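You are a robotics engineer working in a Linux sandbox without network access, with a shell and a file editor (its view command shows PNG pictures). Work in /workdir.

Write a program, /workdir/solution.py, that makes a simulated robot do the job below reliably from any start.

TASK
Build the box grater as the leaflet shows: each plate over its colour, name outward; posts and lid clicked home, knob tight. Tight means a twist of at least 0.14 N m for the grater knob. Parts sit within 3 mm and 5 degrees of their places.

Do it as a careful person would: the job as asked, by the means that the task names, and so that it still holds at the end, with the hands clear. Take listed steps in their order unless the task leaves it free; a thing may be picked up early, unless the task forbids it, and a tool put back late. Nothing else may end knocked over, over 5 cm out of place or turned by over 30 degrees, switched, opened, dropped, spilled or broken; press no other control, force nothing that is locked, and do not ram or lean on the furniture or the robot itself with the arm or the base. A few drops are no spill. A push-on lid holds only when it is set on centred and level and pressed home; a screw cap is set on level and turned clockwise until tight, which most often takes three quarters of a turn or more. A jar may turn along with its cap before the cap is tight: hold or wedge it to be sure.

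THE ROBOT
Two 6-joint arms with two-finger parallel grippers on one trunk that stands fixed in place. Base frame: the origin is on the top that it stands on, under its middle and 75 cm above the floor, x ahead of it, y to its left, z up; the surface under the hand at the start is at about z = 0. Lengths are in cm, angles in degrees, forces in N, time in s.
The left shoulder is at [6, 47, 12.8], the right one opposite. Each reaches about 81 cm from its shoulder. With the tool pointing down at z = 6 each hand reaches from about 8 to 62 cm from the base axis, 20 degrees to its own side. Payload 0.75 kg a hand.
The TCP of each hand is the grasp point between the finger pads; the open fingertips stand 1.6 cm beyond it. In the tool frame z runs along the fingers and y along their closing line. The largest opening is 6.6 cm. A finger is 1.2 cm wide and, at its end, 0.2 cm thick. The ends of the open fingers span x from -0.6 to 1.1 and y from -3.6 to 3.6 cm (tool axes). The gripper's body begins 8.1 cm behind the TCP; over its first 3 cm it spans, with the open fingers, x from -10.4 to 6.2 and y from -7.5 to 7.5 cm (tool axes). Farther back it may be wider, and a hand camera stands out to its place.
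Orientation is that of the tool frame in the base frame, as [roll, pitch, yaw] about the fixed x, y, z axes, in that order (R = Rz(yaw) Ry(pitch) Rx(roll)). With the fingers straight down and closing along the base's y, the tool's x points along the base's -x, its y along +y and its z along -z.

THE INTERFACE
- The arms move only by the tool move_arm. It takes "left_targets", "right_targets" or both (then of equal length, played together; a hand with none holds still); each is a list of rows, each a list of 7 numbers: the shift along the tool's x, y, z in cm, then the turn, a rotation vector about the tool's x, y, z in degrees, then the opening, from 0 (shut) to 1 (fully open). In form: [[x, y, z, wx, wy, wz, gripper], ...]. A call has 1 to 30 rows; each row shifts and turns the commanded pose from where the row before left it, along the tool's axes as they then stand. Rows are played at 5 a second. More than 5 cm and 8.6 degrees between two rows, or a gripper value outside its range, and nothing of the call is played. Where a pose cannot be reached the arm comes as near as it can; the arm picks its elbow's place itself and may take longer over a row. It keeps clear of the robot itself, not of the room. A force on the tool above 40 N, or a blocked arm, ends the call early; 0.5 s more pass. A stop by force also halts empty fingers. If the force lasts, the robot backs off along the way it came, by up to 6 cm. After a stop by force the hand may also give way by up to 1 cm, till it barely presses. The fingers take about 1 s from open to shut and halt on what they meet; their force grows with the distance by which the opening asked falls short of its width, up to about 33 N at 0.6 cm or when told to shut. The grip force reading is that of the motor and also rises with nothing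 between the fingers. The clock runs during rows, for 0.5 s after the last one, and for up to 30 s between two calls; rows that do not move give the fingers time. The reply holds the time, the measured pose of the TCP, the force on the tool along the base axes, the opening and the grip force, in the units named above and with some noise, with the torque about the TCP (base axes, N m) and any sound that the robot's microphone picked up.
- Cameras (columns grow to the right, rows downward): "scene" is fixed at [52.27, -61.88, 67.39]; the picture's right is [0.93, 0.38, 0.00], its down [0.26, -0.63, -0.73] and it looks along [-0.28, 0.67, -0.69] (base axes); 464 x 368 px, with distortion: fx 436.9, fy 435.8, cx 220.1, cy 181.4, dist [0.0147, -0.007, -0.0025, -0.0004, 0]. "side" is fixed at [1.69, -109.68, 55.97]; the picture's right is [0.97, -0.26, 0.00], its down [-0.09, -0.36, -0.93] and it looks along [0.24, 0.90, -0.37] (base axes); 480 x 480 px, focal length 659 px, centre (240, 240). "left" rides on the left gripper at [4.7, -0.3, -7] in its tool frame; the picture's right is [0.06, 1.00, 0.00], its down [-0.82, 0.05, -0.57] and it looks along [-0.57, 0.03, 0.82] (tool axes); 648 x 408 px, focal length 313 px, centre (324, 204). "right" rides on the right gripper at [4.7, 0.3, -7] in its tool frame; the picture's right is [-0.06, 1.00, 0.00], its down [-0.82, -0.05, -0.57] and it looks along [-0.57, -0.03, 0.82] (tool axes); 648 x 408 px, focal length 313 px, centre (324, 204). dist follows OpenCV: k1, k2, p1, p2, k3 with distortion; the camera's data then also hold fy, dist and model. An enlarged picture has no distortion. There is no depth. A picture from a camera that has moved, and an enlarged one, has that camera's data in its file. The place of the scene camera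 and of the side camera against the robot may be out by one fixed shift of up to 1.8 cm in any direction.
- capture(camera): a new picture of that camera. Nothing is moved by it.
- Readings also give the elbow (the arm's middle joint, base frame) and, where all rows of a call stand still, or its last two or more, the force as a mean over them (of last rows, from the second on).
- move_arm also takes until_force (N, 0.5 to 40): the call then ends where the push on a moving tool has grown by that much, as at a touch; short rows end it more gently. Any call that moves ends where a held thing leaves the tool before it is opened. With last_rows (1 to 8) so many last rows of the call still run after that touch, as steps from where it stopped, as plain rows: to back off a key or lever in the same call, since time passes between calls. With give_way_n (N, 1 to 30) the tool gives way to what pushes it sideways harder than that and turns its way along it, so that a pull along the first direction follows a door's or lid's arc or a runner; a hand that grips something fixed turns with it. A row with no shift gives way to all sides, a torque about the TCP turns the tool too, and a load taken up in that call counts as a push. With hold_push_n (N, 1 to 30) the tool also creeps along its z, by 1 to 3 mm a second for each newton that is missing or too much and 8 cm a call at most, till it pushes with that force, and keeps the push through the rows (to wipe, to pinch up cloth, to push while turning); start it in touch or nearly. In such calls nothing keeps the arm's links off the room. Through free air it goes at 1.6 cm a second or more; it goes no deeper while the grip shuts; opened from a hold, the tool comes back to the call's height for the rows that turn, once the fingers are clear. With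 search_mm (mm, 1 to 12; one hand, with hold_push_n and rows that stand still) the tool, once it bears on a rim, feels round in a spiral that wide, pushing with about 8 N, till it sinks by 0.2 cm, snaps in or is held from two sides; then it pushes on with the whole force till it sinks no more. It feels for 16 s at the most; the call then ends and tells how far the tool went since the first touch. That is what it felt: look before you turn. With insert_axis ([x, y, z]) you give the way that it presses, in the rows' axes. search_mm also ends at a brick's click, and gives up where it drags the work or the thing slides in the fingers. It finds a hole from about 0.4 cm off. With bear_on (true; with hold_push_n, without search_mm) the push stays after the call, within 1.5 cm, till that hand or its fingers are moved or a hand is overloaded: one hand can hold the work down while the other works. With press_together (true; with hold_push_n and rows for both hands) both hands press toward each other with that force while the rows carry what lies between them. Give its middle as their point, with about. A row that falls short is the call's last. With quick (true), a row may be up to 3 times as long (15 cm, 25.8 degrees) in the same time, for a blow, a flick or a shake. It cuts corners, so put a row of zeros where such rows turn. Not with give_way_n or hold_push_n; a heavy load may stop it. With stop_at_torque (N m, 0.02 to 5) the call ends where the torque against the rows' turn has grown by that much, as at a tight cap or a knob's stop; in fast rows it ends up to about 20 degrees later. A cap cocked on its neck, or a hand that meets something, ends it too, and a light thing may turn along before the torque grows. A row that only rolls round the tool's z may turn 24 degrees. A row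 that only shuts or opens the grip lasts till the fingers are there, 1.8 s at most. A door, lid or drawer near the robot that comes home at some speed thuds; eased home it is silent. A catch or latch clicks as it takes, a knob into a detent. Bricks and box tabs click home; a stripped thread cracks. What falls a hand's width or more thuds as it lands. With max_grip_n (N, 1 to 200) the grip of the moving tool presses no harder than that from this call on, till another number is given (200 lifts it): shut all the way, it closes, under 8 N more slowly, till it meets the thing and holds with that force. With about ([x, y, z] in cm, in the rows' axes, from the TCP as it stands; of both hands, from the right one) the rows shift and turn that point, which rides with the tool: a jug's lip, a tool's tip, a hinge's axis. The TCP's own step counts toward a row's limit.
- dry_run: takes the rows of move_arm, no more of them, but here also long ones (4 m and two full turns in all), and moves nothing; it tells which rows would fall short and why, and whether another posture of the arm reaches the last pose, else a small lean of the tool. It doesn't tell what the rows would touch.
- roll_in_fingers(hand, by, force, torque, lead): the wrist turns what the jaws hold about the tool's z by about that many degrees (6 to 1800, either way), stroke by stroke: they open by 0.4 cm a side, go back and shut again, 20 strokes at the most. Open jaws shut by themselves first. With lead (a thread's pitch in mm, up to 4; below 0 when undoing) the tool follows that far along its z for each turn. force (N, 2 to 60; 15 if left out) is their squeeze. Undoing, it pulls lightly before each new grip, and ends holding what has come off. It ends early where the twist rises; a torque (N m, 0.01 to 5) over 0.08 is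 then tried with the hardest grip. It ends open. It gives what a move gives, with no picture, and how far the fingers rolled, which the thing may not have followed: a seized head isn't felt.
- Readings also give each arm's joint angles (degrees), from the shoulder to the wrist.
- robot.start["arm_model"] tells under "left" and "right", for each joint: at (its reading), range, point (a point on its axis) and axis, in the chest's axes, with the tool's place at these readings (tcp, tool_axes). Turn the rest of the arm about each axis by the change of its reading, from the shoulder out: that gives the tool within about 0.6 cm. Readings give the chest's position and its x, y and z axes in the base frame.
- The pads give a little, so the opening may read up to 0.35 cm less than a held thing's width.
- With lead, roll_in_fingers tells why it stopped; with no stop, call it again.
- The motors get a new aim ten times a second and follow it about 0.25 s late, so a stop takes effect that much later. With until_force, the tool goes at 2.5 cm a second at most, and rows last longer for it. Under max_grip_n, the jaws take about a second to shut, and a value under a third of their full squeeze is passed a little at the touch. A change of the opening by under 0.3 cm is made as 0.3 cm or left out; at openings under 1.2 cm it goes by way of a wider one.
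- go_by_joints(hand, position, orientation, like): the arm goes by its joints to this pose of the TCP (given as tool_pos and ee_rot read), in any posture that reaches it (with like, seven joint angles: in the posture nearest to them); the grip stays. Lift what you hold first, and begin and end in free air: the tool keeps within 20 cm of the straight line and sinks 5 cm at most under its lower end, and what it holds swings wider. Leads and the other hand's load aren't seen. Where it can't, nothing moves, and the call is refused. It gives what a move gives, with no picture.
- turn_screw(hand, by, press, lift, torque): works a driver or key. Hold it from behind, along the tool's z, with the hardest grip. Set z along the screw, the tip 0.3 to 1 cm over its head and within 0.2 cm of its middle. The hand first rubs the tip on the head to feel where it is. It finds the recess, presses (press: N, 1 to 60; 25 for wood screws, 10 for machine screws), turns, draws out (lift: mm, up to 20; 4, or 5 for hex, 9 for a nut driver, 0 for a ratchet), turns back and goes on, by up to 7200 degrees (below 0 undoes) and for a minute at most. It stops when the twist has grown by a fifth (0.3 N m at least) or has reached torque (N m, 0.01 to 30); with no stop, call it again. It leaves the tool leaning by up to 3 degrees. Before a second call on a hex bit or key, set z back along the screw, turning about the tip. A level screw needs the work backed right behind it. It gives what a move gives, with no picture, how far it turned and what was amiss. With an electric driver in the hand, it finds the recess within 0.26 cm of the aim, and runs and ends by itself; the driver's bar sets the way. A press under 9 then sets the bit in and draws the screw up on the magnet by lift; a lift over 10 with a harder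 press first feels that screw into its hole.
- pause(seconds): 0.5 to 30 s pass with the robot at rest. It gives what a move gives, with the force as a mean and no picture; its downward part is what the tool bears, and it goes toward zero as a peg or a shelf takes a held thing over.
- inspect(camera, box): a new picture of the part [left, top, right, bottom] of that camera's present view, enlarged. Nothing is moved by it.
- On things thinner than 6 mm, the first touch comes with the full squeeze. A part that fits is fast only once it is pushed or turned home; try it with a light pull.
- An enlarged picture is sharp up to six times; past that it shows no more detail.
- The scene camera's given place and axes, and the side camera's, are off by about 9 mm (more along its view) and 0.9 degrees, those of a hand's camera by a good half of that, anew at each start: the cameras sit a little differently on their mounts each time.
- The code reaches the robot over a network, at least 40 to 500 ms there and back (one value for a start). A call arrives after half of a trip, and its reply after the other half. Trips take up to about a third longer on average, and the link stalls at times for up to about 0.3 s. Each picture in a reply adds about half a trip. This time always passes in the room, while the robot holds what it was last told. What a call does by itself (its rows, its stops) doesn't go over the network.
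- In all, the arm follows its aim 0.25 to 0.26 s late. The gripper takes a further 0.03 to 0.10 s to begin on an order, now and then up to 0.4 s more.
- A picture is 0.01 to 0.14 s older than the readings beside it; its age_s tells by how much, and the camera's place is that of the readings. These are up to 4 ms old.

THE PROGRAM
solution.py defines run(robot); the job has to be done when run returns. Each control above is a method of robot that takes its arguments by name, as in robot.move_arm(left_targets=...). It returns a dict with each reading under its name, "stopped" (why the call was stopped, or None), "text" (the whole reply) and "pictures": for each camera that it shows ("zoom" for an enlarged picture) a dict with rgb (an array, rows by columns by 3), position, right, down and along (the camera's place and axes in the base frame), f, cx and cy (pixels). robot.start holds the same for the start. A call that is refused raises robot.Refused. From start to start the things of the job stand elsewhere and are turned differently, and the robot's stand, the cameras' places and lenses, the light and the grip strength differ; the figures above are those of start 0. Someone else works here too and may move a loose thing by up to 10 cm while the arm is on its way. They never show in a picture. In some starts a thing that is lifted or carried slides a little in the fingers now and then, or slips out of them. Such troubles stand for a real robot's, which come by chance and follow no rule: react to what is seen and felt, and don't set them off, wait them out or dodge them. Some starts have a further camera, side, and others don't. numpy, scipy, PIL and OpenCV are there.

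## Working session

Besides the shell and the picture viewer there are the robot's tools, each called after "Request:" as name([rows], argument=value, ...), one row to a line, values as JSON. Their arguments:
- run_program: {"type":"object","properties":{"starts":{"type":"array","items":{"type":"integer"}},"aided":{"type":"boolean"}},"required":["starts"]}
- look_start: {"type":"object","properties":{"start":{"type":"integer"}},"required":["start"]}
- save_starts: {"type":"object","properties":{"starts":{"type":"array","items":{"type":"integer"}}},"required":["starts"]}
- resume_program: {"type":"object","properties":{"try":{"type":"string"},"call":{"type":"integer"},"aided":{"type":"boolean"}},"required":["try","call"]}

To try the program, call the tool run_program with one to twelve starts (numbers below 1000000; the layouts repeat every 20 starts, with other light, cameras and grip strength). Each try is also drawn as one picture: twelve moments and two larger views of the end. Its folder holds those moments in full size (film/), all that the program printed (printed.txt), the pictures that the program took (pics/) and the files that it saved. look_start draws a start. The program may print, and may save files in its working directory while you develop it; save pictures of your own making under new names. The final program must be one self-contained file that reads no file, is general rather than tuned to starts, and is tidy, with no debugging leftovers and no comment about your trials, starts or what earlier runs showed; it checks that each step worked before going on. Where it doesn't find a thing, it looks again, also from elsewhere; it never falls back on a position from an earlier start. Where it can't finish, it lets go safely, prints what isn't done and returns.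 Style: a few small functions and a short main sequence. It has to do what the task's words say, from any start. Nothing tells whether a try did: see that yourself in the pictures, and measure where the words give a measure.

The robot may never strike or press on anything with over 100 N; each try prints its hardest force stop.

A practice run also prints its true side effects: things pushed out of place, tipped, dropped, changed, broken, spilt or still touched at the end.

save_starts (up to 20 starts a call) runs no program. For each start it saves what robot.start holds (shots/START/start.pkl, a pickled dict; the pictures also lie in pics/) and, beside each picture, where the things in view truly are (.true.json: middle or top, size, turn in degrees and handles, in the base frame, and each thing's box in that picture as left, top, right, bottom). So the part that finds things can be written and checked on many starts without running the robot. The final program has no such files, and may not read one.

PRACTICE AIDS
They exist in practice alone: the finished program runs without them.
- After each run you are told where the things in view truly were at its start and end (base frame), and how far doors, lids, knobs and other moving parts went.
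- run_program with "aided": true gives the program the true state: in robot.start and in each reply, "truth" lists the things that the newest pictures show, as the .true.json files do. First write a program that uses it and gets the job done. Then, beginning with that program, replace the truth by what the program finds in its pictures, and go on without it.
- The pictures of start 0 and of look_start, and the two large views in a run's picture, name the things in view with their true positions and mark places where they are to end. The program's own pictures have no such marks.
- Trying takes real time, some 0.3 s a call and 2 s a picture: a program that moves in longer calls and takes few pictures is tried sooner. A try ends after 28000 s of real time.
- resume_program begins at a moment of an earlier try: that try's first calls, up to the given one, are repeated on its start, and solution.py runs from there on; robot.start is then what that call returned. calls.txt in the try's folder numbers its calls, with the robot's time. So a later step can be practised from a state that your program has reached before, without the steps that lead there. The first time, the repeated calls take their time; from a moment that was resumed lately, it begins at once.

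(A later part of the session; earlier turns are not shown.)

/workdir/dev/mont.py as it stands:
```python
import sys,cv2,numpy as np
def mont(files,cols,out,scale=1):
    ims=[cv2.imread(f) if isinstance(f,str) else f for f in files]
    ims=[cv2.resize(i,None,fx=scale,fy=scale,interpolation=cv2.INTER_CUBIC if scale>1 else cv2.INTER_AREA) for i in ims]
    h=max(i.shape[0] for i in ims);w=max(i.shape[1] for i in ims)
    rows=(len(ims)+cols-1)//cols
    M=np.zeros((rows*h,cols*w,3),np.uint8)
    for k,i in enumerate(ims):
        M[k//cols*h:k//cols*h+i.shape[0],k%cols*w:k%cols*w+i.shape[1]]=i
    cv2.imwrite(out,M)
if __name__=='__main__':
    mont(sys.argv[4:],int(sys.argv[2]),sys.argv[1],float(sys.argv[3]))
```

```bash
cd /workdir; for r in 027 028 030 031 033 034 035 036; do echo "=== $r"; cat runs/${r}_start1/solution.py | cut -c1-330; done
```

```text
=== 027
import sys; sys.path.insert(0,'/workdir/dev')
from job import *
def run(robot):
    cell,d=restore(robot,'/workdir/runs/021_start1/s2.pkl'); L,R=cell.left,cell.right; B=d['B']; H=d['H']
    frame=BASE; parts=[(BASE,I4)]
    for k,(x,y) in enumerate(((-4.5,-4.5),(4.5,-4.5),(-4.5,4.5),(4.5,4.5))):
        if k:
            P=pose([42.95,17.05-5*k,.8]); G=pose(P[:3,3]+[0,0,5.5],down(90,55)); L.jaw=.7
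            cell.things['posts']=[block(1,1,0,16.8,43,17.1-5*j) for j in range(k,4)]
            cell.travel(L,lift(G,2,0,6)); P=refine(POST,[L.snap()],P,doubt([.2,.2,.05,1,1,3]),[block(2,10,0,2.8,43,9.6)],'post').T
            G=P@pose([0,0,5.5],down(90,55)); L.settle(G); L.grip(0); H=inv(L.T)@P
            L.line(lift(G,3.5),step=.6); L.line(lift(G,4,0,3)); cell.things['posts']=cell.things['posts'][1:]
            L.load=np.c_[apply(H,[[0,0,z] for z in range(1,16,2)]),[1.4]*8]
        S=B@pose([x,y,3]); cell.park(R)
        cell.travel(L,lift(S,2.5)@inv(H)); L.line(lift(S,1)@inv(H))
        F=in_hand(L,POST,H,[.3,.08,.3,.5,3,.5])
        B,H=sight_both(cell,L,frame,B,POST,F,apply(S,np.r_[corners(3,3,0,3),[[0,0,9]]]),[(205,25,22),(300,25,24)]); S=B@pose([x,y,3])
        print('SEAT',seat_post(cell,L,S,H)); L.load=np.zeros((0,4)); L.grip(.6); L.line(lift(L.T,2,0,5))
        parts.append((POST,pose([x,y,1.4]))); frame=join(*parts); cell.things['base']=[P@inv(B) for P in [block(6.6,6.6,0,3)]+[block(.9,.9,0,17.4,*T[:2,3]) for _,T in parts[1:]]]
    state(cell,B=B,name='s3')
=== 028
import sys; sys.path.insert(0,'/workdir/dev')
from job import *
def run(robot):
    cell,d=restore(robot,'/workdir/runs/027_start1/s3.pkl'); L,R=cell.left,cell.right; B=d['B']
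    for k in ('plates','posts'): cell.things.pop(k,0)
    PL={c:spin(178,[x,y,.8]) for c,x,y in (('orange',26.5,-30),('yellow',32.5,-30.3),('red',38.5,-30.5),('blue',44.5,-30.8))}
    for c in PL: cell.things[c]=[block(.7,3.95,0,13)@inv(PL[c])]
    cell.park(L); c='blue'; P=PL[c]; G=pose([0,0,12],down(270,10)); R.jaw=.6
    oth=[s for k in PL if k!=c for s in PLATE.at(PL[k])]+[block(12,5,0,2.8,35.5,-30.4)]
    cell.travel(R,lift(P@G,5)); v=R.snap(); P=refine(PLATE,[v],P@pose([0,0,12]),np.eye(6)*1e-6,oth,'x').T@pose([0,0,-12]) if 0 else refine(PLATE,[v],P,doubt([.4,.3,.1,1,3,2],pose([0,0,12])),oth,'plate').T
    print(untwist(P)); R.settle(P@G); R.grip(0); rep(R,'grip'); H=inv(R.T)@P; del cell.things[c]
    R.line(lift(R.T,3.5),step=.6); R.load=np.c_[apply(H,patch([0],[-2.8,0,2.8],[1,3.5,6,8.5,11])),[1.3]*15]
    F=in_hand(R,PLATE,H,[.3,.08,.3,.5,3,.5]); S=B@pose([4.5,0,17.4])
    cell.travel(R,lift(S,3)@inv(F.T))
    state(cell,B=B,H=F.T,cov=F.cov,PL=PL,name='s4')
    for p in ((60,45,22),(130,45,22),(90,60,16)):
        v=cell.look(L,apply(S,corners(1,5,-2,6)),*p,skip=('base',))
        B2=refine(FRAME,[v],B,doubt([.3,.3,.1,.3,.3,1.5]),PLATE.at(R.T@F.T),'frame').T
        refine(PLATE,[v],R.T@F.T,doubt([.3,.3,.3,2,1,1],pose([0,0,12])),FRAME.at(B2),'held')
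    cell.park(L)
    for rep_ in range(2):
        R.settle(lift(S,3)@inv(F.T),F.T[:3,3])
        for k,z in enumerate((2.6,2.2,1.8,1.4,1)):
            T=lift(S,z)@inv(F.T); q=ik('right',T)
            if k==0: R.line(T,rest=False)
            else: u=R.aim+q-R.q; R.play([u,u])
            print(untwist(inv(lift(S,z))@R.T@F.T),'dq',R.q-q,'lead',R.aim-R.read)
=== 030
import sys; sys.path.insert(0,'/workdir/dev')
from job import *
def run(robot):
    cell,d=restore(robot,'/workdir/runs/028_start1/s4.pkl'); L,R=cell.left,cell.right; B=d['B']; H=d['H']; PL=d['PL']; frame=FRAME; parts=[(FRAME,I4)]
    for c,yaw,tilt in (('blue',270,10),('orange',270,10),('yellow',90,25),('red',90,10)):
        k=SIDES.index(c); slot=spin(90*k)@pose([4.5,0,17.4]); print('==',c)
        if c!='blue':
            P=PL.pop(c)@pose(R=rot([0,2.7,0])); G=pose([0,0,12],down(yaw,tilt)); R.jaw=.55
            oth=[s for k in PL if k!=c for s in PLATE.at(PL[k])]+[block(12,5,0,2.8,35.5,-30.4)]
            cell.travel(R,lift(P@G,5)); v=R.snap(); P=refine(PLATE,[v],P,doubt([.4,.3,.1,1,3,2],pose([0,0,12])),oth,'plate').T
            R.settle(P@G); R.grip(0); H=inv(R.T)@P; del cell.things[c]
            R.line(lift(R.T,3.5),step=.6); R.load=np.c_[apply(H,patch([0],[-2.8,0,2.8],[1,3.5,6,8.5,11])),[1.3]*15]
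            H=in_hand(R,PLATE,H,[.3,.08,.3,.5,3,.5]).T; cell.park(L)
            cell.travel(R,lift(B@slot,3)@inv(H))
        else: PL.pop(c)
        for attempt in range(3):
            S=B@slot; R.line(lift(S,1)@inv(H)); F=in_hand(R,PLATE,H,[.2,.08,.2,.5,4,.5])
            B,H=sight_both(cell,R,frame,B,PLATE,F._replace(cov=F.cov+doubt([.05,.05,.05,1,1,.3],pose([0,0,12]))),apply(S,corners(1,5,-2,6)),[(60,45,22),(130,45,22)])
            if slot_plate(cell,R,B@slot,H): break
        else: return
        R.load=np.zeros((0,4)); R.grip(.45); R.line(lift(R.T,5)); parts.append((PLATE,lift(slot,-14.4))); frame=join(*parts)
        cell.things['base']+=[block(.6,3.95,0,13)@inv(B@lift(slot,-14.4))]
    cell.park(R); cell.park(L)
    state(cell,B=B,name='s5')
=== 031
import sys; sys.path.insert(0,'/workdir/dev')
from job import *
def run(robot):
    cell,d=restore(robot,'/workdir/runs/030_start1/s5.pkl'); L,R=cell.left,cell.right; B=d['B']
    P=spin(9,[31.3,15,.8]); cell.things.pop('lid'); L.jaw=.75
    v=cell.look(L,apply(P,corners(6,6,0,4)),120,20,22); P=refine(LID,[v],P,doubt([.3,.3,.1,1,1,2]),name='lid').T; print(untwist(P))
    G=pose([0,0,2.95],down(110,45))
    cell.travel(L,lift(P@G,3)); P=refine(LID,[L.snap()],P,doubt([.15,.15,.1,.5,.5,1]),name='lid').T
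    L.settle(P@G); rep(L,'at'); L.grip(0); rep(L,'grip'); H=inv(L.T)@P
    L.line(lift(L.T,4),step=.6); L.load=np.c_[apply(H,patch([-4.8,-1.6,1.6,4.8],[-4.8,-1.6,1.6,4.8],[.7])),[1.5]*16]
    F=in_hand(L,LID,H,[.2,.1,.2,1,4,2]); H=F.T; S=lift(B,17.4)
    cell.travel(L,lift(S,7)@inv(H)); state(cell,B=B,H=H,name='s6')
    for p in ((250,75,20),(215,70,22)):
        try: v=cell.look(R,apply(S,corners(5,5,2,8)),*p,skip=('base',)); refine(LID,[v],L.T@H,doubt([.3,.3,.3,2,2,2]),name='under')
        except Trouble as e: print(e)
    A=pose([0,0,0],rot([-40,0,0])); L.line(lift(S,13)@A@inv(H)); v=R.snap(); show('u',v)
    v=cell.look(R,apply(lift(S,13),corners(5,5,-3,3)),260,65,22); refine(LID,[v],L.T@H,doubt([.3,.3,.3,2,2,2]),name='under')
=== 033
import sys; sys.path.insert(0,'/workdir/dev')
from job import *
def run(robot):
    cell,d=restore(robot,'/workdir/runs/032_start1/s7.pkl'); L,R=cell.left,cell.right; B=d['B']
    P=pose([43.7,29.5,0]); cell.things.pop('knob'); L.jaw=1; still=[1e-3]*3
    for p in ((150,15,16),(120,45,14)):
        v=cell.look(L,apply(P,corners(2.4,2.4,0,4)),*p); P=refine(KNOB,[v],P,doubt([.3,.3,.05,.3,.3,.01]),name='knob').T; print(untwist(P))
    G=pose([0,0,3.0],down(125,45))
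    cell.travel(L,lift(P@G,4)); L.settle(P@G); rep(L,'at'); L.grip(0); rep(L,'grip'); H=inv(L.T)@P
    L.line(lift(L.T,4),step=.6); L.load=np.c_[apply(H,[[0,0,2.6],[0,0,1]]),[2.6,1.5]]
    S=lift(B,20.9); S=S@spin(-12); cell.travel(L,lift(S,3)@inv(H)); L.line(lift(S,1)@inv(H)); F=in_hand(L,KNOB,H,[.2,.1,.2,.5,3,.5])
    B2,H=sight_both(cell,L,LID,lift(B,16.6),KNOB,F,apply(S,corners(4,4,-3,4)),[(225,50,18),(305,50,18)])
    state(cell,B=B,H=H,name='s8')
=== 034
import sys; sys.path.insert(0,'/workdir/dev')
from job import *
def run(robot):
    cell,d=restore(robot,'/workdir/runs/033_start1/s8.pkl'); L,R=cell.left,cell.right; B=d['B']; H=d['H']; S=lift(B,20.9)@spin(-12)
    F=in_hand(L,KNOB,H,[.2,.1,.2,.5,3,.5])
    B2,H=sight_both(cell,L,LID,lift(B,16.6),KNOB,F,apply(S,corners(4,4,-3,4)),[(305,50,18),(225,50,18)]); S=lift(B2,4.3)@spin(-12)
    tip=H[:3,3]; at=lambda z:lift(S,z)@inv(H); where=lambda:untwist(inv(S)@L.T@H)
    def see(tag):
        v=R.snap(apply(S,corners(4,4,-3,4)),15); G=fit(LID,[v],B2,doubt([.2,.2,.1,.3,.3,3])); K=fit(KNOB,[v],lift(S,-.3),doubt([.15,.15,.5,2,2,.01])); show(tag,v,[(LID,G.T),(KNOB,K.T)])
        print(tag,untwist(inv(B2)@G.T),untwist(inv(G.T)@K.T),K.share)
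    L.settle(at(.3),tip,.08,weigh=(1,1,.3))
    L.guide([(at(-.1),Z,1),(at(-.6),DOWN,1)],tip,rest=False); print('  tap',where(),L.force); see('tap')
    L.guide([(at(-.8),DOWN*4,2)],tip,rest=False); print('  tap',where(),L.force); see('push')
    L.guide([(L.T,Z,2)],tip); L.load=np.zeros((0,4)); L.grip(1); see('free'); L.line(lift(L.T,5)); see('free2'); cell.park(L)
    cell.things['base']+=[block(2.4,2.4,20,24.5)@inv(B)]
    state(cell,B=B,B2=B2,name='s9')
=== 035
import sys; sys.path.insert(0,'/workdir/dev')
from job import *
def run(robot):
    cell,d=restore(robot,'/workdir/runs/034_start1/s9.pkl'); L,R=cell.left,cell.right; B=d['B']; B2=d['B2']; R.jaw=1
    K=lift(B2,3.9); G=pose(K[:3,3]+[0,0,3],down(235,0))
    cell.travel(R,lift(G,5)); K=refine(KNOB,[R.snap()],K,doubt([.2,.2,.05,.3,.3,.01]),name='knob').T; G=pose(K[:3,3]+[0,0,3],down(235,0)); R.settle(G); print(R.q)
    cell.look(L,apply(B2,corners(6,6,-2,8)),100,50,24,skip=('base',)); lid=[B2]
    def see(tag):
        v=L.snap(apply(B2,corners(6,6,-2,8)),15); G=fit(LID,[v],lid[0],doubt([.3,.3,.1,.3,.3,8])); lid[0]=G.T; K=fit(KNOB,[v],lift(G.T,3.5),doubt([.05,.05,.4,.5,.5,.01])); show(tag,v,[(LID,G.T),(KNOB,K.T)])
        print(tag,untwist(inv(B2)@G.T),round(G.share,2),untwist(inv(G.T)@K.T)[:3],round(K.share,2))
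    see('start'); state(cell,B=B,B2=B2,G=G,name='s10')
    for k in range(5):
        R.take(robot.roll_in_fingers(hand='right',by=360,force=15,torque=.2)); print(R.T[:3,3],R.q[5],R.r['right_torque'],R.r['time']); see('roll')
        if R.r['stopped']: break
=== 036
import sys; sys.path.insert(0,'/workdir/dev')
from job import *
def run(robot):
    cell,d=restore(robot,'/workdir/runs/035_start1/s10.pkl'); L,R=cell.left,cell.right; B=d['B']; B2=d['B2']; G=d['G']; lid=[B2]; kn=[3.9]
    def see(tag):
        v=L.snap(apply(B2,corners(6,6,-2,8)),15); G=fit(LID,[v],lid[0],doubt([.3,.3,.1,.3,.3,12])); lid[0]=G.T; K=fit(KNOB,[v],lift(G.T,kn[0]),doubt([.05,.05,.1,.5,.5,.01])); show(tag,v,[(LID,G.T),(KNOB,K.T)])
        kn[0]=untwist(inv(G.T)@K.T)[2]; print(tag,untwist(inv(B2)@G.T)[[0,1,5]],round(G.share,2),round(kn[0],2),round(K.share,2))
    def roll(a,step=8):
        n=int(abs(a)/step)+1; q=R.q; R.follow([q+[0,0,0,0,0,a*(i+1)/n] for i in range(n)],rest=False,learn=0)
    for s in range(10):
        q=ik('right',pose(lid[0][:3,3]+[0,0,kn[0]+3],G[:3,:3])); q[5]=-140; roll(-140-R.q[5]); R.settle(fk('right',q)); R.grip(0); out=[]
        for k in range(7):
            roll(40); out.append(R.r['right_torque'][2])
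            if abs(out[-1]-out[0])>.09 and k>0: break
        print(out,R.T[:3,3],R.gap); see('roll')
        if len(out)<7: break
        R.grip(1)
    state(cell,B=B,B2=B2,G=G,lid=lid,kn=kn,name='s11')
```

```bash
cd /workdir; cut -c1-170 runs/027_start1/printed.txt | head -48; echo; grep -v fit runs/032_start1/printed.txt | cut -c1-170; echo; cut -c1-200 runs/036_start1/printed.txt; cut -c1-250 runs/037_start1/printed.txt; cut -c1-250 runs/038_start1/printed.txt
```

```text
    fit hand [ 0.02  0.08  0.    0.5  -0.14  0.01] sd [0.03 0.24 0.3  2.09 0.28 0.5 ] 1.0 17
    look right (0, 0, 0) 2.7
    look right (0, -10, 0) 2.2
    fit frame [-0.01  0.07  0.03  0.13  0.31  0.04] sd [0.03 0.02 0.03 0.18 0.17 0.11] 1.0 56
    fit frame [ 0.02 -0.03 -0.04  0.28 -0.02 -0.3 ] sd [0.02 0.03 0.04 0.2  0.27 0.17] 0.85 39
    fit held [ 0.   -0.05  0.05 -1.07  0.05  0.3 ] sd [0.02 0.02 0.04 0.2  0.17 0.47] 1.0 48
  way [1 1 0]
    settle [0.14] [-0.13  0.02 -0.05]
  in [-0.11  0.05 -1.4   0.09  0.26  0.15]
  push [-0.08 -0.05 -1.42 -0.3   0.15  0.01] [-0.6 -0.7 11.3]
   ! ['heard: snap']
  push [-0.08 -0.04 -1.55 -0.28  0.21 -0.17] [ 0.1  1.  21.5]
SEAT True
    fit post [-0.03 -0.04  0.    0.63  0.08 -1.9 ] sd [0.02 0.14 0.04 0.61 0.09 0.56] 1.0 63
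    settle [0.22 0.1 ] [-0.09  0.02 -0.05]
    fit hand [ 0.11 -0.04 -0.    0.19 -0.18 -0.05] sd [0.03 0.28 0.3  2.3  0.29 0.5 ] 1.0 16
    look right (-10, 0, 6) 3.5
    look right (10, 0, 0) 2.0
    fit frame [ 0.03  0.1  -0.   -0.02  0.14 -0.68] sd [0.04 0.02 0.04 0.09 0.09 0.14] 1.0 67
    fit frame [-0.07 -0.08 -0.03  0.01  0.08 -0.19] sd [0.02 0.02 0.03 0.16 0.14 0.1 ] 0.96 81
    fit held [ 0.09  0.03  0.12 -1.08  0.2   0.6 ] sd [0.02 0.02 0.03 0.17 0.2  0.47] 0.96 49
  way [-1  1  0]
    settle [0.22 0.13] [0.1  0.08 0.01]
  in [-0.    0.21 -1.34  0.39  0.18  0.17]
  push [-0.   -0.   -1.41 -0.2  -0.02 -0.01] [-6.3 10.8 10.1]
  push [ 0.03 -0.1  -1.43 -0.21 -0.19 -0.36] [-4.1  7.  20.4]
   ! ['heard: snap']
  push [ 0.    0.05 -1.64  0.01  0.14  0.15] [ 3.  -1.9 23.6]
SEAT True
    fit post [-0.03 -0.1  -0.    0.28 -0.04 -2.36] sd [0.02 0.14 0.04 0.61 0.09 0.56] 1.0 63
    settle [0.14 0.14 0.05] [ 0.04  0.01 -0.03]
    fit hand [ 0.08  0.09 -0.    0.27 -0.16 -0.04] sd [0.03 0.27 0.3  2.29 0.29 0.5 ] 1.0 16
    look right (10, -10, 6) 4.3
    look right (0, 0, 6) 2.8
    fit frame [-0.08  0.18  0.    0.21 -0.08  0.51] sd [0.03 0.02 0.04 0.12 0.18 0.12] 1.0 70
    fit frame [-0.06 -0.09  0.05  0.2   0.05  0.08] sd [0.02 0.02 0.02 0.06 0.07 0.12] 0.99 87
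    fit held [ 0.09 -0.03  0.06 -0.47  0.13  0.8 ] sd [0.01 0.02 0.04 0.18 0.15 0.49] 1.0 52
  way [ 1 -1  0]
    settle [0.13] [-0.06  0.09 -0.07]
  in [ 0.02 -0.18 -1.29 -0.04 -0.33  0.22]
  push [ 0.03 -0.19 -1.43 -0.39 -0.01  0.1 ] [ 0.1 -1.6 12. ]
  push [-0.   -0.11 -1.47 -0.11 -0.2  -0.05] [ 1.6 -6.4 15.3]
   ! ['heard: snap']
  push [-0.02 -0.1  -1.64 -0.35  0.32  0.6 ] [ 0.6 -4.9 24. ]
SEAT True
    fit post [-0.08 -0.06  0.    0.61  0.1  -2.9 ] sd [0.02 0.14 0.04 0.61 0.09 0.56] 1.0 63
    settle [0.08] [0.05 0.04 0.04]
    fit hand [ 0.03 -0.04  0.   -1.21 -0.   -0.02] sd [0.03 0.27 0.3  2.29 0.29 0.5 ] 1.0 16

[31.3  14.88  0.76  0.46  0.15  8.76]
at t 613.3 T [31.33 14.74  3.84] F [ 3.  -1.6 -2.5] gap 4.9 gf 0.1
grip t 614.7 T [31.41 14.78  3.89] F [ 2.6 -1.2  0.3] gap 2.48 gf 26.2
STATE s6 time 632.0
  tap [ 0.03 -0.14 -0.48 -0.28 -0.21  0.07] [-0.3 -0.3  4.5]
  push [ 0.06 -0.17 -0.52 -0.55 -0.68 -0.09] [ 2.3 -3.5  5.5]
  push [ 0.04 -0.09 -0.58 -0.49 -0.21  0.  ] [ 2.2 -4.7 14.3]
   ! ['heard: snap']
  push [ 0.06 -0.12 -0.65 -0.4  -0.48 -0.03] [ 1.4 -3.2 17.8]
STATE s7 time 667.5

[0.11, 0.09, 0.13, 0.11, 0.13, 0.12, 0.11] [ 31.06 -12.11  23.43] 4.63
roll [-0.04  0.02 -3.55] 0.89 3.82 0.98
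[0.09, 0.1, 0.12, 0.11, 0.12, 0.11, 0.15] [ 30.96 -11.91  23.43] 4.63
roll [-0.09  0.01 -4.  ] 0.82 3.71 0.98
[0.14, 0.08, 0.11, 0.12, 0.11, 0.14, 0.13] [ 30.94 -12.04  23.24] 4.63
roll [-0.07 -0.08 -8.29] 0.77 3.64 0.9
[0.13, 0.11, 0.1, 0.1, 0.1, 0.12, 0.16] [ 31.03 -12.05  23.25] 4.62
roll [ 0.04 -0.16 -9.39] 0.71 3.56 0.97
[0.13, 0.09, 0.14, 0.14, 0.08, 0.12, 0.13] [ 31.15 -12.26  23.1 ] 4.63
roll [  0.16  -0.34 -10.63] 0.69 3.47 0.97
[0.15, 0.07, 0.15, 0.16, 0.14, 0.07, 0.14] [ 31.28 -12.33  22.89] 4.6
roll [  0.28  -0.37 -12.33] 0.79 3.35 0.97
[0.13, 0.11, 0.12, 0.08, 0.17, 0.11, 0.12] [ 31.44 -12.42  22.87] 4.65
roll [  0.46  -0.49 -13.95] 0.72 3.27 0.95
[0.11, 0.14, 0.14, 0.15, 0.12, 0.5] [ 31.74 -12.38  22.75] 4.6
roll [  0.64  -0.56 -24.9 ] 0.72 3.17 0.89
STATE s11 time 1001.9
along [0.34, 0.3, 0.4]
a [ 0.62 -0.43 -9.06] 0.64 3.2 0.93
[ 67.7   16.21  96.01 -16.73   8.15  17.92]
Traceback (most recent call last):
  File "solution.py", line 12, in run
    cell.travel(L,lift(T,2),skip=('base',)); L.settle(lift(T,.4)); L.guide([(lift(T,-.3),DOWN*2,2),(lift(T,-.3),DOWN*8,3)],[0,0,1.6],rest=False); print(L.T[:3,3]-T[:3,3],L.force); see('held')
    ~~~~~~~~~~~^^^^^^^^^^^^^^^^^^^^^^^^^^^^
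  File "/workdir/dev/mot.py", line 141, in travel
    a=arm.q; t0=time.process_time(); Q=s.route(arm,T,skip)
                                       ~~~~~~~^^^^^^^^^^^^
  File "/workdir/dev/mot.py", line 120, in route
    if cb<0: raise NoWay('no room there')
             ^^^^^^^^^^^^^^^^^^^^^^^^^^^^
mot.NoWay: no room there
free -0.08 0.05 0.03
undo [-0.39, -0.35, -0.37, -0.34, -0.31, -0.31, -0.26, -0.29, -0.25, -0.21]
c [  0.64  -0.56 -24.81] 0.82 3.15 0.95 [ 31.68 -12.19  22.82] 2.787124857470281
tight [0.22, 0.3, 0.36, 0.34, 0.77, 0.6, 0.77, 0.77, 0.59, 0.81]
b [  0.62  -0.58 -36.32] 0.91 3.12 1.0 [ 31.7  -12.29  22.67] 47.8303721063355
undo [-0.33, -0.31, -0.33, -0.31, -0.36, -0.28, -0.25, -0.25, -0.23, -0.19, -0.21, -0.12]
c [  0.64  -0.6  -36.41] 0.88 3.14 1.0 [ 31.69 -12.26  22.68] 21.975143443750547
tight [0.2, 0.23, 0.31, 0.33, 0.35, 1.02, 1.11, 0.93, 0.91, 0.77, 0.59, 0.82, 0.96, 0.88]
d [  0.6   -0.46 -44.78] 0.84 3.15 0.95 [ 31.7  -12.31  22.49] 81.10327649274286
```

```bash
cd /workdir; ls runs/030_start1/*.jpg | head -20; f=$(ls runs/030_start1/dbg*_held.jpg | head -4); python3 dev/mont.py dev/m1.png 2 1 $f
```

```text
runs/030_start1/dbg001_hand.jpg
runs/030_start1/dbg002_frame.jpg
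runs/030_start1/dbg003_frame.jpg
runs/030_start1/dbg004_held.jpg
runs/030_start1/dbg005_held.jpg
runs/030_start1/dbg006_plate.jpg
runs/030_start1/dbg007_hand.jpg
runs/030_start1/dbg008_hand.jpg
runs/030_start1/dbg009_frame.jpg
runs/030_start1/dbg010_frame.jpg
runs/030_start1/dbg011_held.jpg
runs/030_start1/dbg012_held.jpg
runs/030_start1/dbg013_plate.jpg
runs/030_start1/dbg014_hand.jpg
runs/030_start1/dbg015_hand.jpg
runs/030_start1/dbg016_frame.jpg
runs/030_start1/dbg017_frame.jpg
runs/030_start1/dbg018_held.jpg
runs/030_start1/dbg019_held.jpg
runs/030_start1/dbg020_plate.jpg
```

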